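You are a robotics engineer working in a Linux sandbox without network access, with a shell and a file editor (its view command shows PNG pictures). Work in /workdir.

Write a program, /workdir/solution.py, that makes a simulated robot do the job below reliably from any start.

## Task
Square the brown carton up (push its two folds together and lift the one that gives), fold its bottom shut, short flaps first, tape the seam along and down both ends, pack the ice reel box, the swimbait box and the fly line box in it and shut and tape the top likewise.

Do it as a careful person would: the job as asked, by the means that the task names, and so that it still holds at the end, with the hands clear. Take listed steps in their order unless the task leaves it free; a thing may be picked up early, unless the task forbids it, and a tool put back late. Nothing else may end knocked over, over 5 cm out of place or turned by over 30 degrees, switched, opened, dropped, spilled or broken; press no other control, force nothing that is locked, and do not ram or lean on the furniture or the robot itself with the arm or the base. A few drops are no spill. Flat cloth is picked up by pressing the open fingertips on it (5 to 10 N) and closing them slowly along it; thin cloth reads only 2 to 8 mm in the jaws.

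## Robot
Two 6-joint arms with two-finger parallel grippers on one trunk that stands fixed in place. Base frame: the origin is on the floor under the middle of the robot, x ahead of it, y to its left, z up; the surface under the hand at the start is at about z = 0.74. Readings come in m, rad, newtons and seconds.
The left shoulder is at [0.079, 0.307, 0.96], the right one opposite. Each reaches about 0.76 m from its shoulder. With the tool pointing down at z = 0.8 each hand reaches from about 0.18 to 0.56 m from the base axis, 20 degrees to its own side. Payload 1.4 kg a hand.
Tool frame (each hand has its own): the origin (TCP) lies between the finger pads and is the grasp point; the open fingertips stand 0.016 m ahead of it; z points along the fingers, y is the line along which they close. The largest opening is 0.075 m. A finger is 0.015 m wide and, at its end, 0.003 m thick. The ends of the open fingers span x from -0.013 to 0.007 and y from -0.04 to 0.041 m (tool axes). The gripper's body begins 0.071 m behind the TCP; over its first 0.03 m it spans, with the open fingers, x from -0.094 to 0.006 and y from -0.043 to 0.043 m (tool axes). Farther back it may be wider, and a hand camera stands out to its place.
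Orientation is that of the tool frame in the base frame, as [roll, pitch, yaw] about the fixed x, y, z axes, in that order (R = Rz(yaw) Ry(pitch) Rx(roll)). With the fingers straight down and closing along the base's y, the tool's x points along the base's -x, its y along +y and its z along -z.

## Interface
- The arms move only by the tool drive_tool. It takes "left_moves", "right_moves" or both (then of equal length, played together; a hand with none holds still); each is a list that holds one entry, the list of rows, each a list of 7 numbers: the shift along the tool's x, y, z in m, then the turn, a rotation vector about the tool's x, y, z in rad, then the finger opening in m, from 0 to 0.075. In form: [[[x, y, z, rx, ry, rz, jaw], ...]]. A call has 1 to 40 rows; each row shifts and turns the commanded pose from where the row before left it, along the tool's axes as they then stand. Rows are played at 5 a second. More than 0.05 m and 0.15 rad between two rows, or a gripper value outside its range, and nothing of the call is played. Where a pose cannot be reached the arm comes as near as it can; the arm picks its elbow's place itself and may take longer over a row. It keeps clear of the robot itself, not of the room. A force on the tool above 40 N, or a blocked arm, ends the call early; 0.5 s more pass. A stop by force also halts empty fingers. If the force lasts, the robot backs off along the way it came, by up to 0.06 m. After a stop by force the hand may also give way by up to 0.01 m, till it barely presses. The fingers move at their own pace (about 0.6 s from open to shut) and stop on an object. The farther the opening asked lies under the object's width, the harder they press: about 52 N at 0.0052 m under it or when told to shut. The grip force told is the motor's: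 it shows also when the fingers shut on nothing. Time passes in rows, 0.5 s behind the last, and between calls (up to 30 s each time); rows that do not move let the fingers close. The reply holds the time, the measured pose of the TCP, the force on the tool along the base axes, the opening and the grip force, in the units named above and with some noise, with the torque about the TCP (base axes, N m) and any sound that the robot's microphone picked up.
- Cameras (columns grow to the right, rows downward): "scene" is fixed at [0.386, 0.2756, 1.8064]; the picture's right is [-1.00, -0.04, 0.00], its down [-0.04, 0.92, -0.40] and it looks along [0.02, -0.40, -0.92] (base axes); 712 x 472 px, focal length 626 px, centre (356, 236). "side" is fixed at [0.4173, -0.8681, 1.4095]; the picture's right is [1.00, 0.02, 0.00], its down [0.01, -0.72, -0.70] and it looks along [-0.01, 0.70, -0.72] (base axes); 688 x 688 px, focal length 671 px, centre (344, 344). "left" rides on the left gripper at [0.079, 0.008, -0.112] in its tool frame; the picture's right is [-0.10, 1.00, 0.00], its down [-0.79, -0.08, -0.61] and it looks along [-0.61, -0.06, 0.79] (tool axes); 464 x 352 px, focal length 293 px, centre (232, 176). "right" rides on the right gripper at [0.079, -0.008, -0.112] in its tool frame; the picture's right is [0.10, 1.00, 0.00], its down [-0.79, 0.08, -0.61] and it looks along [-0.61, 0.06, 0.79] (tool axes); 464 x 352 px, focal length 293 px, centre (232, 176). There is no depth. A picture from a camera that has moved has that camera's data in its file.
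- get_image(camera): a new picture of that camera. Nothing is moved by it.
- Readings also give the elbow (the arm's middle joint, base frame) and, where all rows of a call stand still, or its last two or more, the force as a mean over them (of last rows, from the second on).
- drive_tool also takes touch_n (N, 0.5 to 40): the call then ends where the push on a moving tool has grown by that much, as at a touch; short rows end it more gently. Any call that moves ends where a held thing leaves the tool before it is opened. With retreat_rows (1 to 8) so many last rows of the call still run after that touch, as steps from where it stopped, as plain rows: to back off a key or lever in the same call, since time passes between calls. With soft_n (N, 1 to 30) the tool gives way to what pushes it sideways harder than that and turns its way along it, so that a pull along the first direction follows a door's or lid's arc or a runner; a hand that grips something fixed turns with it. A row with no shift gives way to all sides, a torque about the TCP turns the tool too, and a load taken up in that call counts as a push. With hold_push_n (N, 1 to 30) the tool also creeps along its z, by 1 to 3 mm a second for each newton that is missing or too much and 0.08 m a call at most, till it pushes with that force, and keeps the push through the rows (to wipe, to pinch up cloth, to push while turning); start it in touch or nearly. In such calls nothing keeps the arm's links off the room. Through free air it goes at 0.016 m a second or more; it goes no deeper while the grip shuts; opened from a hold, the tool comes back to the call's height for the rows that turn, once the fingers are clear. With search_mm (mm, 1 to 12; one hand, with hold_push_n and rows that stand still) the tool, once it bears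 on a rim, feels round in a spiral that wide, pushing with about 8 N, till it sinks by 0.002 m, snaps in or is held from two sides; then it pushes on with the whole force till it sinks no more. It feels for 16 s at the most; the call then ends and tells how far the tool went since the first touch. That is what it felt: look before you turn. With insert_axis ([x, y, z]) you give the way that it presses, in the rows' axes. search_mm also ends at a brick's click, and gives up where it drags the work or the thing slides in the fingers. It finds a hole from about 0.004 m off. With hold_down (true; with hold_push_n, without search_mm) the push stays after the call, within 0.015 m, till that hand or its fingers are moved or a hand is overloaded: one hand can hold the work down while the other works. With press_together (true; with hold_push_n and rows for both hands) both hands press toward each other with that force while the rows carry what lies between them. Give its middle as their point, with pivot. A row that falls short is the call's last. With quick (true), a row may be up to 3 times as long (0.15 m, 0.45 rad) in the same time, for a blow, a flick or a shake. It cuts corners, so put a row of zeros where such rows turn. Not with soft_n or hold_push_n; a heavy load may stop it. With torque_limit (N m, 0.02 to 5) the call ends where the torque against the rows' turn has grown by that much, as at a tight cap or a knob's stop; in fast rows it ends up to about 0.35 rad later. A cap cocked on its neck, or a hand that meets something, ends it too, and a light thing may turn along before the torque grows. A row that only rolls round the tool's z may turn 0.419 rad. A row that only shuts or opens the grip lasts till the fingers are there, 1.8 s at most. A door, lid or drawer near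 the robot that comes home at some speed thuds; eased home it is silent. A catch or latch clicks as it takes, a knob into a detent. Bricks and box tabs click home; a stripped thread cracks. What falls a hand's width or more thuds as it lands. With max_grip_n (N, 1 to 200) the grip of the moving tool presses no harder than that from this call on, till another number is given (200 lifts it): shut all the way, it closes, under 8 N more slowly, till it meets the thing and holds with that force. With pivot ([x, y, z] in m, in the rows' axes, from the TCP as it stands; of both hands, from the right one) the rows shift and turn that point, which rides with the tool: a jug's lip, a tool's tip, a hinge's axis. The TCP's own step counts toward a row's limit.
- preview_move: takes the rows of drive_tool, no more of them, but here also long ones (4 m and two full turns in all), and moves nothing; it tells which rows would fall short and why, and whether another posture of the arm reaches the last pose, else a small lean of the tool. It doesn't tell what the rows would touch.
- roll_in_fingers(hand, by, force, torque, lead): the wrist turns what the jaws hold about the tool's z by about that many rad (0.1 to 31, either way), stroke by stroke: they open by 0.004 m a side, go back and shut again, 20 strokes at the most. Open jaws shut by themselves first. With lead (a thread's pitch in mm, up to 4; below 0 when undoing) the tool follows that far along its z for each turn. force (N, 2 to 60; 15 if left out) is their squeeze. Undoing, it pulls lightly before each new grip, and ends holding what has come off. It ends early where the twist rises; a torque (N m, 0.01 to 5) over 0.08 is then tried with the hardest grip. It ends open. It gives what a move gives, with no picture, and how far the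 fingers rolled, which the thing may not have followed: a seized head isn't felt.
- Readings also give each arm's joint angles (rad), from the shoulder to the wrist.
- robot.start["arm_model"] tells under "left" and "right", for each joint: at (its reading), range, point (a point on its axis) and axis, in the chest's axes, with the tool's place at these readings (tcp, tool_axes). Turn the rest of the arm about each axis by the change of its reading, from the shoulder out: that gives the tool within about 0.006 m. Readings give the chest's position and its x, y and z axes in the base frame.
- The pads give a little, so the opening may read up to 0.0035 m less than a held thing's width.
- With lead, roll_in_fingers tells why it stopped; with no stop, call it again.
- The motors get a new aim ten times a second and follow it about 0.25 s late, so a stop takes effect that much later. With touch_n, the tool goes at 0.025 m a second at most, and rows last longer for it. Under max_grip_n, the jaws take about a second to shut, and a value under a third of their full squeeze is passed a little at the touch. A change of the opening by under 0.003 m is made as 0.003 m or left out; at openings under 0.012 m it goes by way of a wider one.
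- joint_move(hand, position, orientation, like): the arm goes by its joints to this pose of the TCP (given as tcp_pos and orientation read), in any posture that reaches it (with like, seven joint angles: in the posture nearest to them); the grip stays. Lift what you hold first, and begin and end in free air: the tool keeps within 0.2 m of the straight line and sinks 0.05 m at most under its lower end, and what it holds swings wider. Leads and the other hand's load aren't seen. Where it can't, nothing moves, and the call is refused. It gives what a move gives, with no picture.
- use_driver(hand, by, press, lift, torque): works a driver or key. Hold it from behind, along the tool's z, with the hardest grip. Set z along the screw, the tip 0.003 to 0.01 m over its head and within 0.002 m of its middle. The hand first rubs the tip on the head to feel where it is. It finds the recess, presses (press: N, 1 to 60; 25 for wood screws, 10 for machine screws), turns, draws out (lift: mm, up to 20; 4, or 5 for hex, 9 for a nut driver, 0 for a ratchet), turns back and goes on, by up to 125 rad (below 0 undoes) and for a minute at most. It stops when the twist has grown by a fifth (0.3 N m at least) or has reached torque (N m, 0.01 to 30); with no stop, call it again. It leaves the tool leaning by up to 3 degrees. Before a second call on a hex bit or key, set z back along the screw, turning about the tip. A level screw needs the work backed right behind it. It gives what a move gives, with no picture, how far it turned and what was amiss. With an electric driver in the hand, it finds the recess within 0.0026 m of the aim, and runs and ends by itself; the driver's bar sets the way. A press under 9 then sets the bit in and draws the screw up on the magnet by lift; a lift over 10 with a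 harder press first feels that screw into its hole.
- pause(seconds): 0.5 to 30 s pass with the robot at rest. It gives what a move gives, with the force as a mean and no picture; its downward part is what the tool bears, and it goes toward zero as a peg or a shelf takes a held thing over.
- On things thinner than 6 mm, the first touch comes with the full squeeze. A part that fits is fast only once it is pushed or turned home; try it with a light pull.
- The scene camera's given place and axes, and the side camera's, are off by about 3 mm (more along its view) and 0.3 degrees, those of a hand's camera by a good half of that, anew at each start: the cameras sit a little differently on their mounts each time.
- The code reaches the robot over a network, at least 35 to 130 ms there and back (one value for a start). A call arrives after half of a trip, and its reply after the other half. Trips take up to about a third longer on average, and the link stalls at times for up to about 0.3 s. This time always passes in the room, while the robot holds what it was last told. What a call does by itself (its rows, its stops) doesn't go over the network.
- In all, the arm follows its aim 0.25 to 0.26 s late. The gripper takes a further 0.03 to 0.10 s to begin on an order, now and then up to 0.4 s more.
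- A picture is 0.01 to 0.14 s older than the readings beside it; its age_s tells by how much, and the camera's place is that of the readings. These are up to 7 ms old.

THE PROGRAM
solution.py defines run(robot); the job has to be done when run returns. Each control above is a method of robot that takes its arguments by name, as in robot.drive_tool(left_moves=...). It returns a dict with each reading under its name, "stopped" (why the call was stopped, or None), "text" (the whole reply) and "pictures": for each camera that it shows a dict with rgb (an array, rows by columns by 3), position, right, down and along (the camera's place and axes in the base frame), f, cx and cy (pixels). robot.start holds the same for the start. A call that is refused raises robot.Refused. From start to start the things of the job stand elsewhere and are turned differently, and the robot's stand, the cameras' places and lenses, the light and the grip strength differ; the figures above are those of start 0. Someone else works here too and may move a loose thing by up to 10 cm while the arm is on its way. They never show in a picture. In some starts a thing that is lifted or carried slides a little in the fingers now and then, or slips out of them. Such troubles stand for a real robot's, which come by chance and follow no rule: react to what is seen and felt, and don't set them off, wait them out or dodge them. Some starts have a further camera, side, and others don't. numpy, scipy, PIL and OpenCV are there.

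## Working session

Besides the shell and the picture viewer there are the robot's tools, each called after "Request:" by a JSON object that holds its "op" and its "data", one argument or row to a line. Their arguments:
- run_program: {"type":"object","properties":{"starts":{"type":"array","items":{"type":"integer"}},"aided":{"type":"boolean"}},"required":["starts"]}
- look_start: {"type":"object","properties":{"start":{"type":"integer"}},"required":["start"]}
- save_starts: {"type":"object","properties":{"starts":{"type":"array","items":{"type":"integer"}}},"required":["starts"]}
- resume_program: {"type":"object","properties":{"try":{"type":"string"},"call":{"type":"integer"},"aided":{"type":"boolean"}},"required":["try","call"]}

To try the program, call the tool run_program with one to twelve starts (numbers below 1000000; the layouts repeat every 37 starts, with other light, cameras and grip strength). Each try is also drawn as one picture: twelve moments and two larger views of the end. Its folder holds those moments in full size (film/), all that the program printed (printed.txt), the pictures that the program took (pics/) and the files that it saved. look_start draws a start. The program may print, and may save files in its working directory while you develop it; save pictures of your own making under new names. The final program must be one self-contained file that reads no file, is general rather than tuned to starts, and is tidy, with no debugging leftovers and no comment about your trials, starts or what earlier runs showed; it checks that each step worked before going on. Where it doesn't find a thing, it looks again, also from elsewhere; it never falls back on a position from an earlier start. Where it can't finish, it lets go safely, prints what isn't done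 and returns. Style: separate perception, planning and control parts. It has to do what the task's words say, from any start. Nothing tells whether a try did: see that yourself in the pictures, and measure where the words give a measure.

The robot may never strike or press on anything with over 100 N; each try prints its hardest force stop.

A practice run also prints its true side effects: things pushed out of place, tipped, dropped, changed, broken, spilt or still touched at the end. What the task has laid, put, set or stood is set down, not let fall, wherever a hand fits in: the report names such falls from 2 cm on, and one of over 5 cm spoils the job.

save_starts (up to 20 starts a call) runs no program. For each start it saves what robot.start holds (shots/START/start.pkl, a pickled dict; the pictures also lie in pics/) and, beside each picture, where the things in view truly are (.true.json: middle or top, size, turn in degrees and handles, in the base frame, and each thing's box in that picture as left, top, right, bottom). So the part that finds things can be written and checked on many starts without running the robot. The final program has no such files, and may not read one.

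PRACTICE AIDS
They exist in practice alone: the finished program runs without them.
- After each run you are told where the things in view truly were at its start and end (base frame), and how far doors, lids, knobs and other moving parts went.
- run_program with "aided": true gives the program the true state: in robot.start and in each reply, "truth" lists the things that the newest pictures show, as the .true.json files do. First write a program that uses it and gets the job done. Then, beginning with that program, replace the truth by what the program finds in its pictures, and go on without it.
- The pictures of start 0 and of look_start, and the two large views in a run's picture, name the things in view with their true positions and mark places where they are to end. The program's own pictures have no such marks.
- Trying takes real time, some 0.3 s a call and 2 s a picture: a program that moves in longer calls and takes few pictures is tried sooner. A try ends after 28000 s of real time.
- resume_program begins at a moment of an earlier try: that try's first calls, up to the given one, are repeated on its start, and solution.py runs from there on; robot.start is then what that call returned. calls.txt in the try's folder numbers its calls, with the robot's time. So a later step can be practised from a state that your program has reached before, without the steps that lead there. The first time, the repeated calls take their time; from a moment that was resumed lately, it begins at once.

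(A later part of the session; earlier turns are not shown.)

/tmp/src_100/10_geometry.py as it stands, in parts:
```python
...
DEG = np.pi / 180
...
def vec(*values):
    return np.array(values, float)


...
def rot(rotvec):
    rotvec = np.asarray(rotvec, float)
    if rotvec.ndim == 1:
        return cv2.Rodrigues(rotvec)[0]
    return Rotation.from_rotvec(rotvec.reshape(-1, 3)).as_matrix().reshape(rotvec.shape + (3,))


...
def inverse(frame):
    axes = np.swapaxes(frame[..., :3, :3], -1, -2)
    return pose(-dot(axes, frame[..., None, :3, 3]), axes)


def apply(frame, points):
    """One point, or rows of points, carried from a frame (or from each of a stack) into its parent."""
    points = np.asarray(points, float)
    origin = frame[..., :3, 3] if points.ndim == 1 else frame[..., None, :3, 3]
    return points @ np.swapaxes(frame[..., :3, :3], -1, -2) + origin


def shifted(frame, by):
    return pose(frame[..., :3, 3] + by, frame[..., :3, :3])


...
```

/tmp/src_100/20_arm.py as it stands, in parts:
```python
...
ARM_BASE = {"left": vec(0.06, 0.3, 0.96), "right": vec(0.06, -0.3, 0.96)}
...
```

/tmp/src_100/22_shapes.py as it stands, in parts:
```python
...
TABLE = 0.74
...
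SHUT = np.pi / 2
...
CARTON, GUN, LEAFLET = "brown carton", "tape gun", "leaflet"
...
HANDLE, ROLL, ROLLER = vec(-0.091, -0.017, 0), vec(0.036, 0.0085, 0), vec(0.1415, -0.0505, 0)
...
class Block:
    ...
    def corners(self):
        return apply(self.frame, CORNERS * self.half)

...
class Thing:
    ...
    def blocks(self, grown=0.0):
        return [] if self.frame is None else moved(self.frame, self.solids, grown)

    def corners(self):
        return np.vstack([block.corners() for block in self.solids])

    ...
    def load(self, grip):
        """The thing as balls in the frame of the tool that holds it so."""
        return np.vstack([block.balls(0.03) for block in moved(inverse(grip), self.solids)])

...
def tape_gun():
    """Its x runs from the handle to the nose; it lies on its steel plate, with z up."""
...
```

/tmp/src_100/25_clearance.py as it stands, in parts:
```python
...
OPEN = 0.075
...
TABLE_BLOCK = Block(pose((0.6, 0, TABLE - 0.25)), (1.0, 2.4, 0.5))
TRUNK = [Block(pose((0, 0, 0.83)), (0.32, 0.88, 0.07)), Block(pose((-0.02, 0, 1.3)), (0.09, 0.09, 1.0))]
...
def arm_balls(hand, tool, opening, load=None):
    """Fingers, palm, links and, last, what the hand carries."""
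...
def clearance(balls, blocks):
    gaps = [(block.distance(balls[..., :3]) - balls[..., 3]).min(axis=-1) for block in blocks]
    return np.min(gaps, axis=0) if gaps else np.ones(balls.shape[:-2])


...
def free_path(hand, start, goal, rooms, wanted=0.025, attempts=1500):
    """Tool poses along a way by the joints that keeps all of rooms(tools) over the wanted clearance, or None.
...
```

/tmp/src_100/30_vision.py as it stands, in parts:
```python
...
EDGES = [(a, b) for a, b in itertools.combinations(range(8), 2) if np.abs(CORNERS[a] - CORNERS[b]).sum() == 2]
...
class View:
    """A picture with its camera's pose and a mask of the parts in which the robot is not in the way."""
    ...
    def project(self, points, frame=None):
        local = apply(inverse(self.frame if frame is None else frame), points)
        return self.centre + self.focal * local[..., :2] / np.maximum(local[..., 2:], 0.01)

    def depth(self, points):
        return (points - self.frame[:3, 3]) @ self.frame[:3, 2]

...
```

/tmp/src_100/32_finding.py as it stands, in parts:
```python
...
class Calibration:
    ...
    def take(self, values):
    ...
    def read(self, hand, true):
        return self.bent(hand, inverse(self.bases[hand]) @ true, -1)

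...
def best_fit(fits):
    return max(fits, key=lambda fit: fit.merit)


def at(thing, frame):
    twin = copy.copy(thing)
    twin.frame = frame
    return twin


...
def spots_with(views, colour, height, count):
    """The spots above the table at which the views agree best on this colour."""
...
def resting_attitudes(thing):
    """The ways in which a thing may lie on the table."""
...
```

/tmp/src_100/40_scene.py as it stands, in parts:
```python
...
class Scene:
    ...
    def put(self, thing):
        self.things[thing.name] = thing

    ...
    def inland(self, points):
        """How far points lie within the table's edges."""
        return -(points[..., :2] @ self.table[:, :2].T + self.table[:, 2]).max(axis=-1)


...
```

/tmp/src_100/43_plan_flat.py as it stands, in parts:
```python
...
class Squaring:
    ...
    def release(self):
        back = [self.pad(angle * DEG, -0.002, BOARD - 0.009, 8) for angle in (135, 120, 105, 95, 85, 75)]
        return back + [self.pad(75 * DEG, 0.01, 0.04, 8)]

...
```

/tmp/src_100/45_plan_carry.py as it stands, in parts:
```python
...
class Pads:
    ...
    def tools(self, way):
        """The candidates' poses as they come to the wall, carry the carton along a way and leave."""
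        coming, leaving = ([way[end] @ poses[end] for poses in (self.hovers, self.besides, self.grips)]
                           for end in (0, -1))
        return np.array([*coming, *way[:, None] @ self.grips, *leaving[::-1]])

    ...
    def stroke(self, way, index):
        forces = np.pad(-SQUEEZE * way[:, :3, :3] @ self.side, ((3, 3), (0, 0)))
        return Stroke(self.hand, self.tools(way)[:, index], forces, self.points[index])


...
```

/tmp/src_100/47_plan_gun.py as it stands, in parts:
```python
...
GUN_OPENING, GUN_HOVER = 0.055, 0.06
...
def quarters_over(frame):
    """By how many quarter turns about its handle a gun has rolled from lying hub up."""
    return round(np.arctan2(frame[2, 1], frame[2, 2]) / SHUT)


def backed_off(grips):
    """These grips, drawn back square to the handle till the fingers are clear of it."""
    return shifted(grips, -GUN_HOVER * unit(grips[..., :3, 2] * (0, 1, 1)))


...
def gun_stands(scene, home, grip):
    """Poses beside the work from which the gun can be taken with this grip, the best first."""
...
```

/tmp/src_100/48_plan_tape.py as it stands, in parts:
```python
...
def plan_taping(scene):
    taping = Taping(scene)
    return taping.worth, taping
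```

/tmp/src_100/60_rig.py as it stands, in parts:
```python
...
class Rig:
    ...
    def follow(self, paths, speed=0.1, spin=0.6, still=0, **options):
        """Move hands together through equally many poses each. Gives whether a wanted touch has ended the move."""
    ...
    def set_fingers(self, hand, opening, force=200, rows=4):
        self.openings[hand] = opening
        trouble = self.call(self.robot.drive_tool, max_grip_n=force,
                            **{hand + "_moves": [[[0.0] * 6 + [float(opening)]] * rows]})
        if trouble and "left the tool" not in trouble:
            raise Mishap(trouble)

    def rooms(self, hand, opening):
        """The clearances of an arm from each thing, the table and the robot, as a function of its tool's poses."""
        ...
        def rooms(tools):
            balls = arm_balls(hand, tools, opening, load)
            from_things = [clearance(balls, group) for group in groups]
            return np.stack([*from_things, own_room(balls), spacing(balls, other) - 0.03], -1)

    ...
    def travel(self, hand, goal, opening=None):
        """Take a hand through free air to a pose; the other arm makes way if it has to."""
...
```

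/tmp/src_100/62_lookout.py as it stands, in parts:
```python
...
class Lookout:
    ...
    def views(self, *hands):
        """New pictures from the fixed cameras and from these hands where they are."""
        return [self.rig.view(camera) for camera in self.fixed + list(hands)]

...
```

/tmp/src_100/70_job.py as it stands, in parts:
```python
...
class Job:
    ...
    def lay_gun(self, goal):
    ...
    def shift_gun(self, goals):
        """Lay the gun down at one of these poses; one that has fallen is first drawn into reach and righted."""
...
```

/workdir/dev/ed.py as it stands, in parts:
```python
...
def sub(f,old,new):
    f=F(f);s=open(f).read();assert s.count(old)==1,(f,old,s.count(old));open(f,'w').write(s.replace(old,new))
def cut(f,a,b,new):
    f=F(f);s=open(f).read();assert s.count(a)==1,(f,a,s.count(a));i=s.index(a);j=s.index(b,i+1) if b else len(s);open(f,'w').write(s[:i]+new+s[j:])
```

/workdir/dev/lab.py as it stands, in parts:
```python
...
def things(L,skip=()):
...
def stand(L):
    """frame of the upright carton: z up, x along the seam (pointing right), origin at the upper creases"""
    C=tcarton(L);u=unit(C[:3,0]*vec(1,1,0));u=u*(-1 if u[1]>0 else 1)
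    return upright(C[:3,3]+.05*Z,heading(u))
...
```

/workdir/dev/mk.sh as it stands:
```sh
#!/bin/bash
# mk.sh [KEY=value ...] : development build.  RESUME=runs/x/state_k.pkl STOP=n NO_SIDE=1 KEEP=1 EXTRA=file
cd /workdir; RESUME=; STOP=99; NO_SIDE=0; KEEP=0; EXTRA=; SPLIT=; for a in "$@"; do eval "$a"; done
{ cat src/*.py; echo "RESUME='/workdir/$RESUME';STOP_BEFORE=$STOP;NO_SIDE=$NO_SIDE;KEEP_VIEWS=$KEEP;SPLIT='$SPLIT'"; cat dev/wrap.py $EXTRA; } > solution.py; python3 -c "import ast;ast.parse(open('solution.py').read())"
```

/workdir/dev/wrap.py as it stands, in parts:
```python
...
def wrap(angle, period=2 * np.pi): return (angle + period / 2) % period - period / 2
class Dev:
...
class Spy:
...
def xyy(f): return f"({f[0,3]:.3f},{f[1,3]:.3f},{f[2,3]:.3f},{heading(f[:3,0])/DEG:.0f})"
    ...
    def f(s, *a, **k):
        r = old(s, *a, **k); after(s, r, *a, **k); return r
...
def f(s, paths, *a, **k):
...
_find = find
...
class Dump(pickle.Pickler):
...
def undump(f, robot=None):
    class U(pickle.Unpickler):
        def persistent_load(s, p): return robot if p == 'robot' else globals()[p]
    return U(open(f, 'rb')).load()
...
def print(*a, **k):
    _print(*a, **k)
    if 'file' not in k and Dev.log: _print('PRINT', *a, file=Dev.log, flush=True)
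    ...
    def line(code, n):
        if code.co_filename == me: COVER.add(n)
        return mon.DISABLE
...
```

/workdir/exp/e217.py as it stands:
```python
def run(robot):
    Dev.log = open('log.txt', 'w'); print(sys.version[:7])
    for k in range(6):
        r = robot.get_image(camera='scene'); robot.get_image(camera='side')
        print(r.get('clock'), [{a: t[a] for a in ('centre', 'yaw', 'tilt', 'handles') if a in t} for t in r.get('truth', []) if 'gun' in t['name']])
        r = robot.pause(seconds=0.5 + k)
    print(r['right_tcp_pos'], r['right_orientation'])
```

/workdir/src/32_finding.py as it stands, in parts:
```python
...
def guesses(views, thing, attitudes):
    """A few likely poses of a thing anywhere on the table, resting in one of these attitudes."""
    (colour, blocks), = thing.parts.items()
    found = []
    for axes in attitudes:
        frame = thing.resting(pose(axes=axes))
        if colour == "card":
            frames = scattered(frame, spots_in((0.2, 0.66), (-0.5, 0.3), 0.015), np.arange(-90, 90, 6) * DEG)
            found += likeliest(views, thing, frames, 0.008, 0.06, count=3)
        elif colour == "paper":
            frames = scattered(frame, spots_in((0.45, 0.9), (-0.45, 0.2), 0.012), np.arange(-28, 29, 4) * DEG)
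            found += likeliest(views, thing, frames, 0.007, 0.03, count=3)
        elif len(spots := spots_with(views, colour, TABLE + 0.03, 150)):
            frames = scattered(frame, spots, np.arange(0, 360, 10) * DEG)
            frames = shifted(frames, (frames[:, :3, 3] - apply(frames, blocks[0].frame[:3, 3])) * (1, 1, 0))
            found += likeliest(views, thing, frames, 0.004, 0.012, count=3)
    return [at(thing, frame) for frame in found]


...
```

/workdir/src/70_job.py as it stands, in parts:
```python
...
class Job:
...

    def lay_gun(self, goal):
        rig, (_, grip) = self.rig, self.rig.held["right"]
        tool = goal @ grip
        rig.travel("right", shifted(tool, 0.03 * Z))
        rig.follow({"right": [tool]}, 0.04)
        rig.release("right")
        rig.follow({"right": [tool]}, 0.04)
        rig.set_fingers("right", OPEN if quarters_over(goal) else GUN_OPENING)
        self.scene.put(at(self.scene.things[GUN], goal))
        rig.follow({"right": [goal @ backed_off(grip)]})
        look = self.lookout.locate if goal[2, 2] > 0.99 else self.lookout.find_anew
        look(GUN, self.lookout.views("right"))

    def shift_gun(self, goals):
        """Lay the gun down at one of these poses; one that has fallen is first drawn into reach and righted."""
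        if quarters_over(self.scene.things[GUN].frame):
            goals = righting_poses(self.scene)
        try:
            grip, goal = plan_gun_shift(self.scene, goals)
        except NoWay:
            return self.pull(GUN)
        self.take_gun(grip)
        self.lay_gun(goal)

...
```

```bash
cd /workdir && cat src/25_clearance.py | sed -n 1,119p; sed -n 1,75p src/40_scene.py
```

```text
# ----------------------------------------------------------------------------------------------
# The robot's shape and its clearance. Arms are sets of balls, obstacles are blocks
# ----------------------------------------------------------------------------------------------

OPEN = 0.075
FINGER_BALLS = np.array(
    [(x, 0.002, 0.012, 0.004) for x in (-0.009, 0.001)]
    + [(x, 0.003, -0.002, 0.005) for x in (-0.018, -0.008, 0.001)]
    + [(x, 0.005, -0.02, 0.007) for x in (-0.031, -0.016, -0.001)]
    + [(x, 0.008, -0.04, 0.009) for x in (-0.05, -0.027, -0.004)]
    + [(x, 0.011, -0.064, 0.012) for x in (-0.09, -0.062, -0.034, -0.006)])
PALM_BALLS = np.array(
    [(x, y, -0.083, 0.016) for x in (-0.082, -0.044, -0.008) for y in (-0.03, 0, 0.03)]
    + [(-0.044, 0, -0.11, 0.031), (-0.044, 0, -0.14, 0.031), (-0.085, 0, -0.11, 0.018)]
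    + [(x, 0, -0.123, 0.009) for x in (0, 0.02, 0.04, 0.06)] + [(0.085, 0, -0.123, 0.018)])
LINK_RADII = vec(0.036, 0.036, 0.045, 0.04, 0.04, 0.04, 0.04, 0.05, 0.04, 0.04, 0.04, 0.05)
LIMB_ENDS = (15, 30, 39, 42, 47, 49, 55, 59)
FINGERS, PALM, LINKS, UPPER_LINK = slice(0, 30), slice(30, 47), slice(47, 59), slice(55, 59)
TABLE_BLOCK = Block(pose((0.6, 0, TABLE - 0.25)), (1.0, 2.4, 0.5))
TRUNK = [Block(pose((0, 0, 0.83)), (0.32, 0.88, 0.07)), Block(pose((-0.02, 0, 1.3)), (0.09, 0.09, 1.0))]
PLINTHS = [Block(pose(base - 0.06 * Z), (0.09, 0.09, 0.1)) for base in ARM_BASE.values()]


def with_radii(points, radii):
    return np.concatenate([points, np.broadcast_to(radii[:, None], points.shape[:-1] + (1,))], axis=-1)


def moved_balls(frame, balls):
    return with_radii(apply(frame, balls[:, :3]), balls[:, 3])


def arm_balls(hand, tool, opening, load=None):
    """Fingers, palm, links and, last, what the hand carries."""
    finger = FINGER_BALLS + (0, opening / 2, 0, 0)
    joints, (shoulder, elbow, wrist, centre) = arm_posture(hand, tool)
    motor = centre + 0.035 * swung(Z, swung(X, Y, joints[..., 0]), joints[..., 1:4].sum(axis=-1) - np.pi / 2)
    links = [centre, motor] + [wrist + share * (elbow - wrist) for share in np.linspace(0, 1, 6)]
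    links += [elbow + share * (shoulder - elbow) for share in (0.25, 0.5, 0.75, 1)]
    balls = [moved_balls(tool, np.vstack([finger, finger * (1, -1, 1, 1), PALM_BALLS])),
             with_radii(np.stack(links, axis=-2), LINK_RADII)]
    return np.concatenate(balls + ([] if load is None else [moved_balls(tool, load)]), axis=-2)


def clearance(balls, blocks):
    gaps = [(block.distance(balls[..., :3]) - balls[..., 3]).min(axis=-1) for block in blocks]
    return np.min(gaps, axis=0) if gaps else np.ones(balls.shape[:-2])


def spacing(first, second):
    """Smallest gap between two sets of balls."""
    a, b = first[..., :3], second[..., :3]
    squares = dot(a, a)[..., None] + dot(b, b)[..., None, :] - 2 * a @ np.swapaxes(b, -1, -2)
    return (np.sqrt(np.abs(squares)) - first[..., 3, None] - second[..., None, :, 3]).min(axis=(-1, -2))


def own_room(balls):
    """How far an arm and its load stay from the robot's body and from the arm's own upper part."""
    outer = np.delete(balls, np.arange(LINKS.start, LINKS.stop), axis=-2)
    return np.min([clearance(balls, TRUNK) - 0.004, clearance(outer, PLINTHS) - 0.015,
                   spacing(outer, balls[..., UPPER_LINK, :]) - 0.02], axis=0)


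def joint_line(start, end, step=0.04):
    count = int(np.ceil(np.abs((end - start) * (1, 1, 1, 0.6, 0.5, 0.4)).max() / step)) + 1
    return np.linspace(start, end, count + 1)[1:]


def shortened(line, tools_along, is_open, random, rounds=150):
    """A way by the joints with its detours cut, a few joints at a time."""
    def length(joints):
        tools = tools_along(joints)
        distance, angle = gap(tools[:-1], tools[1:])
        return np.sum(distance * (1 + 10 * np.maximum(tools[1:, 2, 3] - 1.05, 0)) + 0.1 * angle)

    for _ in range(rounds):
        first, last = np.sort(random.choice(len(line), 2, replace=False))
        part = line[first:last + 1]
        trial = part + random.choice([0, 0.4, 1], 6) * (np.linspace(part[0], part[-1], len(part)) - part)
        if length(trial) < length(part) - 0.002 and is_open(trial):
            line[first:last + 1] = trial
    return line


def free_path(hand, start, goal, rooms, wanted=0.025, attempts=1500):
    """Tool poses along a way by the joints that keeps all of rooms(tools) over the wanted clearance, or None.

    Close to either end the way may be as tight as that end is.
    """
    def tools_along(line):
        return base @ arm_forward(hand, line)[0]

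    def is_open(line):
        tools = tools_along(line)
        need = np.min([least + 0.25 * np.maximum(gap(tools, end)[0] - 0.03, -0.008)[:, None]
                       for end, least in tight], axis=0)
        ahead = dot(apply(tools, WRIST_IN_TOOL) - ARM_BASE[hand], swung(X, Y, line[:, 0]))
        return ahead.min() > 0.08 and np.all(rooms(tools) >= np.minimum(need, wanted))

    base, offsets = ARM_ERRORS[hand]
    low, high = JOINT_LOW + offsets, JOINT_HIGH + offsets
    ends = [np.clip(arm_posture(hand, inverse(base) @ tool)[0], low + 0.02, high - 0.02) for tool in (start, goal)]
    tight = [(tool, rooms(tool)) for tool in (start, goal, *map(tools_along, ends))]
    if is_open(joint_line(*ends)):
        return [*tools_along(joint_line(*ends)), goal]
    random, trees = np.random.default_rng(0), [[[end]] for end in ends]
    for attempt in range(attempts):
        grown, other = trees[attempt % 2], trees[1 - attempt % 2]
        branch = grown[random.integers(len(grown))]
        step = random.normal(size=6) * (0.5, 0.5, 0.5, 1, 1, 1) - (0, 0.3, 0.2, 0, 0, 0)
        joints = np.clip(branch[-1] + step * random.choice([0.1, 0.3, 0.6]), low + 0.1, high - 0.1)
        if is_open(joint_line(branch[-1], joints)):
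            grown.append(branch + [joints])
            for twig in sorted(other, key=lambda b: np.linalg.norm(b[-1] - joints))[:2]:
                if is_open(joint_line(joints, twig[-1])):
                    way = (grown[-1] + twig[::-1])[::1 - 2 * (attempt % 2)]
                    line = np.vstack([way[0], *map(joint_line, way, way[1:])])
                    return [*tools_along(shortened(line, tools_along, is_open, random)[1:]), goal]
    return None

# ----------------------------------------------------------------------------------------------
# Planning: the scene, and the rating of moves. A worth is the least margin of any joint, in rad,
# or the least clearance, with a centimetre counted as a quarter of a radian
# ----------------------------------------------------------------------------------------------

AMPLE, PER_METRE, LEAST = 0.4, 25, 0.04


class Mishap(Exception):
    """A step has gone wrong; it may be tried again."""


class Moved(Mishap):
    """A thing has turned out to be elsewhere."""


class NoWay(Mishap):
    """The arms cannot do a step with the things where they are."""


class Stuck(Exception):
    """A step cannot be done."""


class Scene:
    """What is known of the table and of the things on it."""

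    def __init__(self):
        self.things, self.table = {}, None

    @property
    def carton(self):
        return self.things[CARTON]

    def put(self, thing):
        self.things[thing.name] = thing

    def having(self, *things):
        """A copy of the scene in which these things are otherwise."""
        twin = copy.copy(self)
        twin.things = {**self.things, **{thing.name: thing for thing in things}}
        return twin

    def without(self, *names):
        twin = copy.copy(self)
        twin.things = {name: thing for name, thing in self.things.items() if name not in names}
        return twin

    @contextlib.contextmanager
    def wary_of(self, thing):
        """Pictures from afar may mislead, so the hands also keep clear of where a thing was thought to be."""
        if gap(thing.frame, self.things[thing.name].frame)[0] > 0.025:
            self.put(at(Thing("doubt", {}, [at(thing, pose()).hull()]), thing.frame))
        try:
            yield
        finally:
            self.things.pop("doubt", None)

    def blocks(self, *but):
        """The things as obstacles, a carton as its hull."""
        groups = [[thing.hull()] if name == CARTON else thing.blocks(0.008 * (name == LEAFLET))
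                  for name, thing in self.things.items() if name not in but]
        return sum(groups, [])

    def hiding(self, name):
        """What may hide a thing from a camera."""
        return TRUNK + PLINTHS + [block for other, thing in self.things.items() if other != name
                                  for block in thing.blocks()]

    def inland(self, points):
        """How far points lie within the table's edges."""
        return -(points[..., :2] @ self.table[:, :2].T + self.table[:, 2]).max(axis=-1)


def attitudes(tilts, step=20):
```

```bash
cd /workdir && cat src/48_plan_tape.py | sed -n 1,132p; sed -n 75,161p src/40_scene.py | grep -v '^$'
```

```text
# ----------------------------------------------------------------------------------------------
# Planning: taping. The roller goes up the end wall at +x, along the seam and down the other end wall.
# It presses only on the faces and rounds the corners freely; the left hand holds the carton meanwhile
# ----------------------------------------------------------------------------------------------

ON_END, ON_TOP = INSIDE[0] / 2 + BOARD + ROLLER_RADIUS, LID + ROLLER_RADIUS
START_PUSH, TOP_PUSH, END_PUSH, HOLD_PUSHES, HOLD_OPENING = 6.5, 10, 8, (20, 18), 0.03
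TAPE_BEGIN, TAPE_END, OVER_FLAPS, OVER_TOP = 0.0, 0.007, 0.07, 0.035


def roller_legs(first, last):
    """The roller's x and z, the gun's slope in degrees and the push along x and z; first and last are slopes.

    The tape parts if the roller takes hold again far from where it left off, so the corners are rounded closely.
    """
    return {
        "start": [(ON_END + 0.03, TAPE_BEGIN, first, 0, 0), (ON_END, TAPE_BEGIN, first, 0, 0),
                  (ON_END, TAPE_BEGIN, first, -START_PUSH, 0), (ON_END, 0.042, first, -START_PUSH, 0)],
        "corner": [(ON_END, 0.042, first, 0, 0), (0.134, 0.058, first, 0, 0), (0.129, 0.072, -86, 0, 0),
                   (0.105, 0.072, -82, 0, 0), (0.103, ON_TOP, -82, 0, 0), (0.103, ON_TOP, -82, 0, -TOP_PUSH),
                   (0.04, ON_TOP, -78, -1, -TOP_PUSH)],
        "seam": [(-0.03, ON_TOP, -65, -1, -TOP_PUSH), (-0.102, ON_TOP, -50, -1, -TOP_PUSH),
                 (-0.102, ON_TOP, -50, -1, 0), (-0.112, 0.07, -48, 0, 0), (-0.136, 0.068, last, 0, 0),
                 (-0.138, 0.041, last, 0, 0)],
        "end": [(-0.138, 0.041, last, 0, 0), (-ON_END, 0.041, last, 0, 0), (-ON_END, 0.041, last, END_PUSH, 0),
                (-ON_END, TAPE_END, last, END_PUSH, -1)],
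        "again": [(-ON_END, 0.025, last, END_PUSH, 0), (-ON_END, 0.025, last, END_PUSH + 2, 0),
                  (-ON_END, TAPE_END - 0.005, last, END_PUSH + 2, -1)],
        "cut": [(-ON_END, TAPE_END, -48, END_PUSH, 0), (-ON_END - 0.005, TAPE_END - 0.002, -60, END_PUSH, 0),
                (-ON_END - 0.005, TAPE_END - 0.002, -60, 0, 0), (-ON_END - 0.035, TAPE_END + 0.01, -60, 0, 0)],
    }


def roller_stroke(carton, grip, leg):
    x, z, slope, *push = np.array(leg, float).T
    ahead, up = swung(X, Z, slope * DEG), swung(Z, -X, slope * DEG)
    guns = placed(ROLLER, np.stack([ahead, up, cross(ahead, up)], axis=-1), np.column_stack([x, 0 * x, z]))
    forces = np.column_stack([push[0], 0 * x, push[1]]) @ carton.frame[:3, :3].T
    return Stroke("right", carton.frame @ guns @ grip, forces, apply(inverse(grip), ROLLER))


class Hold:
    """Candidate poses, in the carton's frame, in which the left fingertips lie on a spot of its shut top."""

    def __init__(self, scene, axes, spots, opening, hover, costs=0):
        self.points = np.where(axes[:, 2:, 0] > 0, TIP_HEEL, TIP_TOE)
        self.grips = placed(self.points, axes, spots + LID * Z)
        tools = scene.carton.frame @ self.grips
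        score = worth("left", [tools, shifted(tools, hover * Z)], opening, scene.blocks(CARTON, GUN))
        balls = arm_balls("left", tools, opening)
        body = clearance(balls[:, PALM.start:], [scene.carton.folded(range(4), SHUT).hull()])
        self.score = np.minimum(score, PER_METRE * (body - 0.004)) - costs
        self.good = np.argsort(-self.score)[:np.clip(np.sum(self.score > 0), 1, 250)]
        self.balls = balls[self.good]

    def beside(self, other_arm):
        """The worth, pose and touching point of the best candidate, given all that the other arm sweeps."""
        links = 5 * (spacing(self.balls[:, LINKS], other_arm) - 0.035)
        score = np.min([self.score[self.good], apart(self.balls, other_arm), links], axis=0)
        score += 0.05 * self.score[self.good]
        return score.max(), self.grips[self.good[score.argmax()]], self.points[self.good[score.argmax()]]


def seam_hold(scene):
    """The open fingers stand astride the seam, so that each closes one long flap."""
    tilt, camera, along = grid(np.arange(0, 71, 5) * DEG, vec(-1, 1), vec(-0.075, -0.06, -0.045))
    axes = tool_axes(swung(-Z, X, tilt), camera[:, None] * swung(X, Z, tilt))
    return Hold(scene, axes, along[:, None] * X, 0.05, OVER_FLAPS)


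def top_hold(scene):
    """Both fingertips press on the top, so that the carton does not slide away from the roller."""
    tilt, azimuth, camera, x, y = grid(np.arange(10, 71, 10) * DEG, np.arange(0, 360, 15) * DEG, vec(-1, 1),
                                       vec(-0.03, 0, 0.03, 0.06), vec(0, 0.03, 0.05))
    axes = tool_axes(swung(-Z, swung(X, Y, azimuth), tilt), camera[:, None] * swung(swung(X, Y, azimuth), Z, tilt))
    return Hold(scene, axes, np.column_stack([x, y, 0 * x]), HOLD_OPENING, OVER_TOP, 0.4 * y + 0.3 * np.abs(x))


class Taping:
    """The grip on the gun, its slopes at both ends and the left hand's two holds, for the carton as it stands."""

    def __init__(self, scene, grips=None):
        self.scene, self.load = scene, scene.things[GUN].load
        self.blocks = scene.blocks(CARTON, GUN) + [TABLE_BLOCK]
        grips = gun_grip(np.ones(3), np.full(3, -0.045), vec(0, 10, 20) * DEG) if grips is None else grips
        holds, plans = (seam_hold(scene), top_hold(scene)), []
        for grip in grips:
            start = max((self.rated(grip, first, 0, ["start", "corner"], holds[0]) for first in (-86, -92, -100)),
                        key=lambda plan: plan[0])
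            end = max((self.rated(grip, 0, last, ["end", "cut"], holds[1]) for last in (-40, -35, -30)),
                      key=lambda plan: plan[0] + 0.003 * plan[2])
            rest = self.rated(grip, 0, end[2], ["seam"])[0]
            plans.append((min(start[0], end[0], rest) + 0.05 * (start[0] + end[0]), grip, start, end))
        self.worth, self.grip, start, end = plans[best(vec(*[plan[0] for plan in plans]), "tape the seam")]
        self.legs, self.holds = roller_legs(start[1], end[2]), (start[3], end[3])

    def rated(self, grip, first, last, names, hold=None):
        legs = roller_legs(first, last)
        tools = roller_stroke(self.scene.carton, grip, sum((legs[name] for name in names), [])).tools
        score = worth("right", tools[:, None], 0.022, self.blocks, self.load(grip))[0]
        if hold is None or score < LEAST:
            return score - LEAST * (score < LEAST), first, last, None
        swept = arm_balls("right", tools[[0, len(tools) // 2, -1]], 0.022, self.load(grip)[::2])
        held, *touch = hold.beside(np.delete(swept, np.r_[1:14, 16:29], axis=1).reshape(-1, 4))
        return min(score, held), first, last, touch

    def stroke(self, name):
        return roller_stroke(self.scene.carton, self.grip, self.legs[name])

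    def pressed(self, index, heights, pushes):
        """A stroke of the left hand through some heights over one of its holds."""
        grip, point = self.holds[index]
        tools = shifted(self.scene.carton.frame @ grip, vec(*heights)[:, None] * Z)
        return Stroke("left", tools, -vec(*pushes)[:, None] * Z, point)

    def backed(self, name):
        """A leg down the far end, with the hold that takes up most of the roller's sideways push."""
        roller = self.stroke(name)
        hold = self.pressed(1, [0] * len(roller.tools), [HOLD_PUSHES[1]] * len(roller.tools))
        hold.forces = hold.forces - 0.65 * roller.forces * (1, 1, 0)
        return roller, hold

    def left_over_top(self, index, tool):
        """How far the left fingertips of a tool at this pose are over the shut carton's top."""
        return apply(inverse(self.scene.carton.frame) @ tool, self.holds[index][1])[2] - LID


def plan_taping(scene):
    taping = Taping(scene)
    return taping.worth, taping


def attitudes(tilts, step=20):
    """Tool orientations with the fingers leaning by these angles from straight down, every way round."""
    tilt, azimuth, roll = grid(np.array(tilts) * DEG, *[np.arange(0, 360, step) * DEG] * 2)
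    along, level = swung(-Z, swung(X, Y, azimuth), tilt), swung(Y, -X, azimuth)
    return tool_axes(along, swung(level, cross(along, level), roll))[(tilt > 0) | (azimuth == 0)]
def worth(hand, tools, opening, blocks, load=None, slack=0.0, score=None):
    """The worth of each candidate; tools are stacked by moment, then by candidate. Slack adds to the clearance."""
    tools = np.asarray(tools)
    reach = reach_margin(hand, tools).min(axis=0)
    score = np.minimum(reach - 0.6 * np.maximum(reach - AMPLE / 2, 0), AMPLE if score is None else score)
    for moment in tools:
        keep = np.flatnonzero(score > 0)
        for part in np.array_split(keep, len(keep) // 500 + 1) if len(keep) else ():
            balls = arm_balls(hand, moment[part], opening, load)
            room = np.minimum(clearance(balls, blocks) + slack, own_room(balls) / 2)
            score[part] = np.minimum(score[part], PER_METRE * room)
    return score
def best(score, what):
    index = np.unravel_index(np.argmax(score), np.shape(score))
    if np.asarray(score)[index] < LEAST:
        raise NoWay("the arms find no way to " + what)
    return index if len(index) > 1 else index[0]
def some(places, what):
    if not len(places):
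        raise NoWay("there is no place " + what)
    return places
def best_plan(planner, choices):
    """The best plan that a planner makes for any of these choices. A plan begins with its worth."""
    plans, failure = [], None
    for choice in choices:
        try:
            plans.append(planner(choice))
        except Mishap as mishap:
            failure = mishap
    if not plans:
        raise failure
    return max(plans, key=lambda plan: plan[0])
def planned_worth(planner, *arguments):
    """The worth of what a planner makes of its task; zero where it finds no way."""
    try:
        return planner(*arguments)[0]
    except Mishap:
        return 0
def apart(first, second):
    """The worth of the gap between the two arms."""
    return 5 * (spacing(first[..., 1::2, :], second[..., 1::2, :]) - 0.025)
def best_pair(tools, scores, openings, what, count=40):
    """For each hand the index of its candidate, so that both are good and the arms stay apart."""
    picks, balls = {}, {}
    for hand in HANDS:
        order = np.argsort(-scores[hand])[:max(np.sum(scores[hand] > scores[hand].max() / 2), 1)]
        picks[hand] = order[np.unique(np.int32(np.linspace(0, 1, count) ** 2 * (len(order) - 1)))]
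        balls[hand] = arm_balls(hand, np.asarray(tools[hand])[:, picks[hand]], openings[hand])
    gaps = np.min([apart(left[:, None], right) for left, right in zip(*balls.values())], axis=0)
    left, right = (scores[hand][picks[hand]] for hand in HANDS)
    score = np.minimum(np.minimum.outer(left, right), gaps) + 0.02 * np.add.outer(left, right)
    return {hand: picks[hand][index] for hand, index in zip(HANDS, best(score, what))}, score.max()
class Stroke:
    """Tool poses in turn, each with the force that a point of the tool is to push with there."""
    def __init__(self, hand, tools, forces=(0, 0, 0), points=TIP):
        self.hand, self.tools = hand, np.asarray(tools)
        self.forces, self.points = (np.broadcast_to(values, (len(tools), 3)) for values in (forces, points))
    def moved(self, shift):
        return Stroke(self.hand, shift @ self.tools, self.forces @ shift[:3, :3].T, self.points)
    def aims(self):
        return [pressing(self.hand, *moment) for moment in zip(self.tools, self.forces, self.points)]
```

```bash
cd /workdir && cat > dev/gunway.py <<'P'
"""gunway.py RUNDIR.. : the way of the gun from its stand to the start of the strip, from the state before taping"""
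import sys,glob,time
exec(''.join(open(f).read() for f in sorted(glob.glob('/workdir/src/*.py')))+"RESUME='';STOP_BEFORE=99;NO_SIDE=0;KEEP_VIEWS=0;SPLIT=''\n"+open('/workdir/dev/wrap.py').read())
Dev.log=open('/dev/null','w')
for d in sys.argv[1:]:
    try: job=undump(d+'/state_7.pkl')[0]
    except Exception as e: print(d,e);continue
    rig,scene=job.rig,job.scene;rig.calibration.take(rig.calibration.values)
    try: taping=plan_taping(scene)[1]
    except Mishap as e: print(d,e);continue
    g=taping.grip;stand=gun_stands(scene,job.gun_home,g)[0];rig.held['right']=GUN,g
    rig.balls=lambda h:arm_balls(h,rig.rests[h],OPEN)
    a,b=shifted(stand@g,.03*Z),shifted(taping.stroke('start').tools[0],.04*Z);t=time.time()
    p=free_path('right',a,b,rig.rooms('right',.022))
    if p is None: print(d,'no way');continue
    r=apply(np.array([a,*p])@inverse(g),ROLL);far=np.linalg.norm(r[:,:2]-ARM_BASE['right'][:2],axis=1)
    print(d[5:],'leaf',xyy(scene.things[LEAFLET].frame),'stand',xyy(stand),'end',r[-1].round(2),f'len {np.linalg.norm(np.diff(r,axis=0),axis=1).sum():.2f} far {far[0]:.2f} {far.max():.2f} {far[-1]:.2f} zmax {r[:,2].max():.2f} inland {scene.inland(r).min():.2f} {time.time()-t:.0f}s')
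P
python3 dev/gunway.py runs/099_start* runs/098_start57 2>&1 | cut -c1-170
```

```text
099_start57 leaf (0.663,0.044,0.740,-6) stand (0.370,-0.470,0.769,34) end [ 0.56 -0.3   1.02] len 0.38 far 0.36 0.50 0.50 zmax 1.03 inland 0.15 1s
099_start58 leaf (0.710,-0.273,0.740,3) stand (0.470,-0.545,0.769,34) end [ 0.6  -0.3   1.02] len 0.41 far 0.49 0.54 0.54 zmax 1.04 inland 0.14 1s
099_start59 leaf (0.638,-0.179,0.740,-3) stand (0.420,-0.470,0.769,35) end [ 0.57 -0.33  1.02] len 0.39 far 0.41 0.52 0.51 zmax 1.04 inland 0.24 1s
099_start60 leaf (0.722,-0.171,0.740,0) stand (0.470,-0.495,0.769,47) end [ 0.57 -0.33  1.02] len 0.34 far 0.46 0.51 0.51 zmax 1.03 inland 0.23 1s
099_start61 leaf (0.706,-0.135,0.740,8) stand (0.470,-0.470,0.769,33) end [ 0.58 -0.32  1.02] len 0.35 far 0.46 0.56 0.52 zmax 1.04 inland 0.25 1s
099_start62 leaf (0.675,-0.102,0.740,-6) stand (0.420,-0.495,0.769,35) end [ 0.57 -0.32  1.02] len 0.35 far 0.42 0.51 0.51 zmax 1.03 inland 0.24 1s
099_start63 leaf (0.594,-0.239,0.740,-9) stand (0.370,-0.595,0.769,20) end [ 0.57 -0.33  1.02] len 0.49 far 0.44 0.53 0.52 zmax 1.06 inland 0.22 1s
099_start64 leaf (0.594,-0.192,0.740,6) stand (0.420,-0.545,0.769,35) end [ 0.56 -0.35  1.02] len 0.33 far 0.44 0.51 0.50 zmax 1.02 inland 0.23 1s
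099_start65 leaf (0.661,-0.060,0.740,5) stand (0.420,-0.470,0.769,35) end [ 0.59 -0.28  1.02] len 0.41 far 0.41 0.53 0.53 zmax 1.04 inland 0.24 1s
099_start67 leaf (0.672,-0.161,0.740,-4) stand (0.420,-0.545,0.769,23) end [ 0.58 -0.33  1.02] len 0.49 far 0.45 0.55 0.52 zmax 1.07 inland 0.11 1s
099_start70 leaf (0.676,-0.089,0.740,-14) stand (0.445,-0.495,0.769,34) end [ 0.56 -0.34  1.02] len 0.35 far 0.44 0.51 0.50 zmax 1.04 inland 0.22 1s
099_start90 leaf (0.800,-0.171,0.740,4) stand (0.545,-0.570,0.769,34) end [ 0.6  -0.34  1.02] len 0.34 far 0.57 0.57 0.55 zmax 1.02 inland 0.21 1s
098_start57 leaf (0.663,0.044,0.740,-6) stand (0.370,-0.470,0.769,34) end [ 0.52 -0.34  1.02] len 0.33 far 0.36 0.46 0.46 zmax 1.03 inland 0.15 1s
```

```bash
cd /workdir && python3 - <<'P'
import sys; sys.path.insert(0,'dev')
from ed import *
sub('32','''spots_with(views, colour, TABLE + 0.03, 150)''','''spots_with(views, colour, apply(frame, blocks[0].frame[:3, 3])[2], 150)''')
cut('70','''    def lay_gun(self, goal):''','''    def shift_gun(''','''    def lay_gun(self, goal):
        """A gun that is left to tip over comes to rest with its handle lower, so the hand sinks to get from under it."""
        rig, (_, grip), tips = self.rig, self.rig.held["right"], goal[2, 2] < 0.99
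        tool, opening = goal @ grip, OPEN if quarters_over(goal) else GUN_OPENING
        rig.travel("right", shifted(tool, 0.03 * Z))
        rig.follow({"right": [tool]}, 0.04)
        rig.release("right")
        rig.follow({"right": [tool]}, 0.04)
        rig.set_fingers("right", opening)
        self.scene.put(at(self.scene.things[GUN], goal))
        leaving = np.array([tool, goal @ backed_off(grip)])
        if tips:
            leaving = shifted(leaving, -(clearance(arm_balls("right", tool, opening), [TABLE_BLOCK]) + 0.002) * Z)
            rig.follow({"right": leaving[:1]}, 0.03, still=2)
        rig.follow({"right": leaving[1:]})
        (self.lookout.find_anew if tips else self.lookout.locate)(GUN, self.lookout.views("right"))

''')
P
sed -n 1,75p src/30_vision.py | grep -v '^$' | sed -n 4,70p; cat runs/101_start217/pics/382_right.json | head -c 600
```

```text
# A colour is a line of (log red/green, log blue/green) values from pale to deep, with a tolerance,
# and the least and the most brightness beside that of the table.
TABLE_COLOUR, TINT_IN_CARTON = vec(-0.06, 0.045), vec(0.18, -0.25)
COLOURS = {
    "card": ((0.28, -0.40), (0.40, -0.62), 0.12, (0.2, 9)),
    "tape": ((0.47, -0.85), (0.66, -1.50), 0.15, (0.2, 9)),
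    "blue": ((-0.15, 0.34), (-0.70, 0.95), 0.15, (0.12, 9)),
    "green": ((-0.36, -0.42), (-1.20, -0.95), 0.24, (0.15, 9)),
    "yellow": ((0.20, -0.90), (0.32, -2.40), 0.19, (0.2, 9)),
    "yellow in glare": ((0.03, -0.46), (0.14, -0.75), 0.11, (1.1, 9)),
    "red": ((0.75, -0.05), (1.80, -0.20), 0.28, (0.2, 9)),
    "paper": ((0.0, -0.02), (0.14, -0.2), 0.09, (1.1, 9)),
    "table": ((-0.05, 0.03), (-0.10, 0.10), 0.06, (0.6, 1.35)),
}
HAND_VIEW_DOUBT, FIXED_VIEW_DOUBT = 0.0018, 0.003
PRINTED, ALSO = ("blue", "green", "yellow", "paper"), {"card": "tape", "yellow": "yellow in glare"}
EDGES = [(a, b) for a, b in itertools.combinations(range(8), 2) if np.abs(CORNERS[a] - CORNERS[b]).sum() == 2]
def sample(image, pixels):
    flat = pixels.reshape(-1, 2)[:, ::-1].T
    planes = image.reshape(*image.shape[:2], -1)
    values = [ndimage.map_coordinates(planes[..., k], flat, order=1, mode="nearest") for k in range(planes.shape[2])]
    return np.stack(values, axis=-1).reshape(pixels.shape[:-1] + image.shape[2:])
def camera_frame(picture):
    return pose(picture["position"], unit(np.array([picture[k] for k in ("right", "down", "along")])).T)
class View:
    """A picture with its camera's pose and a mask of the parts in which the robot is not in the way."""
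    def __init__(self, camera, picture, calibration, arms):
        self.camera, self.given = camera, camera_frame(picture)
        self.frame = calibration.camera(camera, self.given)
        self.focal, self.centre = picture["f"], vec(picture["cx"], picture["cy"]) - 0.5
        self.rgb = np.asarray(picture["rgb"], np.float32)
        self.free = np.ones(self.rgb.shape[:2], np.uint8)
        for balls in arms:
            for limb in np.split(balls, LIMB_ENDS):
                self.hide(limb)
        smooth = cv2.GaussianBlur(self.rgb, (0, 0), 0.7) + 3
        self.chroma, self.light = np.log(smooth[..., [0, 2]] / smooth[..., 1:2]), smooth.mean(axis=-1)
        self.balance()
        self.likeness, self.doubt = {}, HAND_VIEW_DOUBT if camera in HANDS else FIXED_VIEW_DOUBT
    def hide(self, balls, margin=3):
        balls = balls[self.depth(balls[:, :3]) > 0.03]
        if len(balls):
            radii = self.focal * balls[:, 3] / self.depth(balls[:, :3]) + margin
            ring = swung(X[:2], Y[:2], np.arange(12) * np.pi / 6)
            self.fill(self.free, self.project(balls[:, :3])[:, None] + radii[:, None, None] * ring, 0)
    def balance(self):
        """Take out the picture's colour cast and brightness, by the table's colour."""
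        x, y = grid(np.arange(0.2, 0.8, 0.015), np.arange(-0.7, 0.5, 0.015))
        pixels = self.project(np.column_stack([x, y, np.full(len(x), TABLE)]))
        pixels = pixels[self.lookup(self.free, pixels) > 0]
        chroma, light = sample(self.chroma, pixels), sample(self.light, pixels)
        table = (np.linalg.norm(chroma - TABLE_COLOUR, axis=-1) < 0.13) & (light > 70) & (light < 200)
        if table.sum() > 40:
            self.chroma -= np.float32(np.median(chroma[table], axis=0) - TABLE_COLOUR)
        self.light /= np.median(light[table]) if table.sum() > 40 else 125
    def like(self, colour):
        """For each pixel, from 0 to 1, how well it matches the colour. Tape and print count as what they are on."""
        if colour not in self.likeness:
            pale, deep, tolerance, (dark, bright) = map(np.float32, COLOURS[colour])
            share = np.clip(dot(self.chroma - pale, deep - pale) / dot(deep - pale, deep - pale), 0, 1)
            off = self.chroma - pale - share[..., None] * (deep - pale)
{"position": [0.2991, -0.472, 0.9061], "right": [0.2804, 0.9594, 0.0306], "down": [0.1568, -0.0771, 0.9846], "along": [0.947, -0.2712, -0.1721], "f": 293.1, "cx": 232.0, "cy": 176.0, "age_s": 0.051}
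```

```bash
cd /workdir && cat > dev/load.py <<'P'
import sys,glob,time,json
exec(''.join(open(f).read() for f in sorted(glob.glob('/workdir/src/*.py')))+"RESUME='';STOP_BEFORE=99;NO_SIDE=0;KEEP_VIEWS=0;SPLIT=''\n"+open('/workdir/dev/wrap.py').read())
Dev.log=open('/dev/null','w')
class NoCal:
    def camera(s,c,g): return g
def plain_view(f):
    p=json.load(open(f[:-4]+'.json'));p['rgb']=cv2.imread(f)[...,::-1];return View(f[:-4].split('_')[-1],p,NoCal(),[])
P
cat > /tmp/t.py <<'P'
exec(open('/workdir/dev/load.py').read())
d='/workdir/runs/101_start217/pics/'
for names in (['382_right'],['403_right'],['379_side','382_right'],['382_right','385_right','403_right']):
    views=[plain_view(d+n+'.png') for n in names]
    for a in resting_attitudes(tape_gun()):
        fit=_find(views,tape_gun(),[a],TRUNK)
        print(names,fit.hits,fit.shown,round(fit.merit,1),fit.thing.frame is not None and xyy(fit.thing.frame))
P
python3 /tmp/t.py
```

```text
['382_right'] 6 58 0.0 (0.662,-0.724,0.769,-33)
['382_right'] 7 24 0.0 (0.671,-0.769,0.770,-32)
['382_right'] 4 77 0.0 (0.488,-0.599,0.789,137)
['382_right'] 4 43 0.0 (0.848,-0.747,0.849,174)
['382_right'] 18 95 0.0 (0.469,-0.624,0.791,146)
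['403_right'] 6 47 0.1 (0.690,-0.736,0.769,-31)
['403_right'] 7 24 0.1 (0.650,-0.751,0.770,-31)
['403_right'] 6 72 0.0 (0.498,-0.605,0.789,140)
['403_right'] 9 44 0.3 (0.815,-0.744,0.849,-156)
['403_right'] 25 92 0.1 (0.471,-0.629,0.791,149)
['379_side', '382_right'] 14 68 0.1 (0.694,-0.739,0.769,-30)
['379_side', '382_right'] 18 75 0.1 (0.660,-0.597,0.770,-126)
['379_side', '382_right'] 13 37 0.3 (0.662,-0.573,0.789,-139)
['379_side', '382_right'] 4 43 0.0 (0.848,-0.747,0.849,174)
['379_side', '382_right'] 24 127 0.3 (0.648,-0.627,0.791,-126)
['382_right', '385_right', '403_right'] 10 151 0.1 (0.657,-0.723,0.769,-35)
['382_right', '385_right', '403_right'] 12 60 0.0 (0.695,-0.780,0.770,-30)
['382_right', '385_right', '403_right'] 12 118 0.1 (0.529,-0.611,0.789,136)
['382_right', '385_right', '403_right'] 0 0 0.0 (0.140,-0.450,0.849,-170)
['382_right', '385_right', '403_right'] 42 191 0.1 (0.498,-0.646,0.791,147)
```

```bash
cd /workdir && sed -i 's/range(6)/range(2)/' exp/e217.py && bash dev/mk.sh EXTRA=exp/e217.py
```

```text
(no output)
```

Request:
{"op": "resume_program", "data": {
  "try": "101_start217",
  "call": 371,
  "aided": true
}}

```text
start 217: the program ran to its end; ended at 676 s after 6 calls; force stops 0; side effects: none; picture: runs/103_start217/film.png
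truly, at the start (base frame, m): brown carton middle [0.299, -0.189, 0.742], turned -76.0 degrees; ice reel box middle [0.257, 0.108, 0.76], turned -31.0 degrees; brown carton inside top [0.255, -0.2, 0.818], turned -76.0 degrees; swimbait box middle [0.437, 0.033, 0.755], turned -17.0 degrees; fly line box middle [0.391, 0.136, 0.757], turned -99.0 degrees; brown carton back wall middle [0.336, -0.334, 0.751], turned to 178.0 degrees (shut 90.0, open 0.0); brown carton back bottom flap middle [0.25, -0.356, 0.751], turned to 0.0 degrees (shut 90.0, open 0.0); brown carton left wall middle [0.29, -0.155, 0.748], turned to 2.0 degrees (shut 90.0, open 0.0); brown carton front bottom flap middle [0.213, -0.211, 0.742], turned to 0.0 degrees (shut 90.0, open 0.0); brown carton left bottom flap middle [0.208, -0.176, 0.748], turned to 0.0 degrees (shut 90.0, open 0.0); brown carton right wall middle [0.345, -0.368, 0.744], turned to 2.0 degrees (shut 90.0, open 0.0); brown carton right bottom flap middle [0.262, -0.389, 0.744], turned to -0.0 degrees (shut 90.0, open 0.0); brown carton back top flap middle [0.422, -0.312, 0.751], turned to 0.0 degrees (shut 90.0, open 0.0); brown carton front top flap middle [0.385, -0.167, 0.742], turned to 0.0 degrees (shut 90.0, open 0.0); brown carton left top flap middle [0.372, -0.134, 0.748], turned to 0.0 degrees (shut 90.0, open 0.0); brown carton right top flap middle [0.427, -0.347, 0.744], turned to -0.0 degrees (shut 90.0, open 0.0)
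truly, at the end (base frame, m): brown carton middle [0.469, -0.136, 0.866], turned 143.0 degrees; ice reel box middle [0.466, 0.296, 0.76], turned -31.0 degrees; brown carton inside top [0.423, -0.197, 0.911], turned 143.0 degrees; swimbait box middle [0.319, 0.305, 0.755], turned 43.0 degrees; fly line box middle [0.391, 0.223, 0.757], turned -39.0 degrees; brown carton back wall middle [0.371, -0.254, 0.866], turned to 92.6 degrees (shut 90.0, open 0.0); brown carton back bottom flap middle [0.387, -0.233, 0.944], turned to 45.0 degrees (shut 90.0, open 0.0); brown carton back top flap middle [0.371, -0.254, 0.778], turned to -0.4 degrees (shut 90.0, open 0.0); brown carton right bottom flap middle [0.36, -0.152, 0.914], turned to 89.0 degrees (shut 90.0, open 0.0); brown carton right wall middle [0.331, -0.127, 0.866], turned to 87.4 degrees (shut 90.0, open 0.0); brown carton right top flap middle [0.331, -0.127, 0.782], turned to -0.0 degrees (shut 90.0, open 0.0); brown carton left bottom flap middle [0.48, -0.238, 0.914], turned to 89.3 degrees (shut 90.0, open 0.0); brown carton front bottom flap middle [0.451, -0.16, 0.941], turned to 51.0 degrees (shut 90.0, open 0.0); brown carton left wall middle [0.509, -0.263, 0.866], turned to 87.4 degrees (shut 90.0, open 0.0); brown carton left top flap middle [0.509, -0.263, 0.782], turned to 0.0 degrees (shut 90.0, open 0.0)
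truly, parts that move: brown carton back wall turns from 90 (shut) to 0 (open) degrees: 178 at the start, 92.6 to 178 on the way, 92.6 at the end; brown carton back bottom flap turns from 90 (shut) to 0 (open) degrees: 0 at the start, 0 to 45 on the way, 45 at the end; brown carton left wall turns from 90 (shut) to 0 (open) degrees: 2 at the start, 2 to 87.4 on the way, 87.4 at the end; brown carton front bottom flap turns from 90 (shut) to 0 (open) degrees: 0 at the start, 0 to 51 on the way, 51 at the end; brown carton left bottom flap turns from 90 (shut) to 0 (open) degrees: 0 at the start, 0 to 89.3 on the way, 89.3 at the end; brown carton right wall turns from 90 (shut) to 0 (open) degrees: 2 at the start, 2 to 87.4 on the way, 87.4 at the end; brown carton right bottom flap turns from 90 (shut) to 0 (open) degrees: -0 at the start, -0 to 89 on the way, 89 at the end; brown carton back top flap turns from 90 (shut) to 0 (open) degrees: 0 at the start, -0.4 to 0 on the way, -0.4 at the end
3.13.15
None []
None []
[0.2529, -0.3254, 0.8936] [2.848, 0.537, -2.628]
```

```bash
cd /workdir && cat > /tmp/t.py <<'P'
exec(open('/workdir/dev/load.py').read())
import os
d='/workdir/runs/101_start217/pics/'
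sc=sorted(glob.glob('/workdir/runs/103_start217/pics/*_scene.png'))[-1]
views=[plain_view(f) for f in (sc,d+'379_side.png',d+'382_right.png',d+'403_right.png')]
res=[]
for p in range(40,95,6):
    a=rot(-SHUT*X)@rot(p*DEG*Z);g=tape_gun()
    g.resting=lambda f:shifted(f,(TABLE+.054-apply(f,ROLL)[2])*Z)
    fit=_find(views,g,[a],TRUNK);res.append(fit)
    print(p,fit.hits,fit.shown,round(fit.merit,1),xyy(fit.thing.frame))
fit=best_fit(res);ims=[]
for v in views:
    im=np.uint8(v.rgb[...,::-1]).copy();c=v.project(apply(fit.thing.frame,vec(0,0,0))[None])[0];h=.17*v.focal/v.depth(fit.thing.frame[None,:3,3])[0];k=200/h
    M=np.array([[k,0,-k*(c[0]-h)],[0,k,-k*(c[1]-h)]]);im=cv2.warpAffine(im,M,(400,400),flags=cv2.INTER_CUBIC)
    for b in fit.thing.blocks()[:2]:
        q=v.project(b.corners())@M[:,:2].T+M[:,2]
        for i,j in EDGES: cv2.line(im,tuple(np.int32(q[i])),tuple(np.int32(q[j])),(0,255,0))
    ims.append(im)
cv2.imwrite('/workdir/v/a.jpg',np.hstack(ims))
P
python3 /tmp/t.py
```

```text
40 88 221 9.0 (0.597,-0.671,0.824,-62)
46 114 227 27.6 (0.579,-0.659,0.826,-71)
52 17 81 0.3 (0.852,-0.772,0.828,-149)
58 9 83 0.0 (0.857,-0.763,0.829,-143)
64 6 64 0.0 (0.872,-0.759,0.830,-127)
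70 5 58 0.0 (0.847,-0.736,0.831,-121)
76 9 90 0.0 (0.893,-0.745,0.831,-150)
82 12 86 0.0 (0.892,-0.736,0.831,-80)
88 7 115 0.0 (0.897,-0.760,0.830,81)
94 10 122 0.0 (0.904,-0.772,0.829,-93)
```

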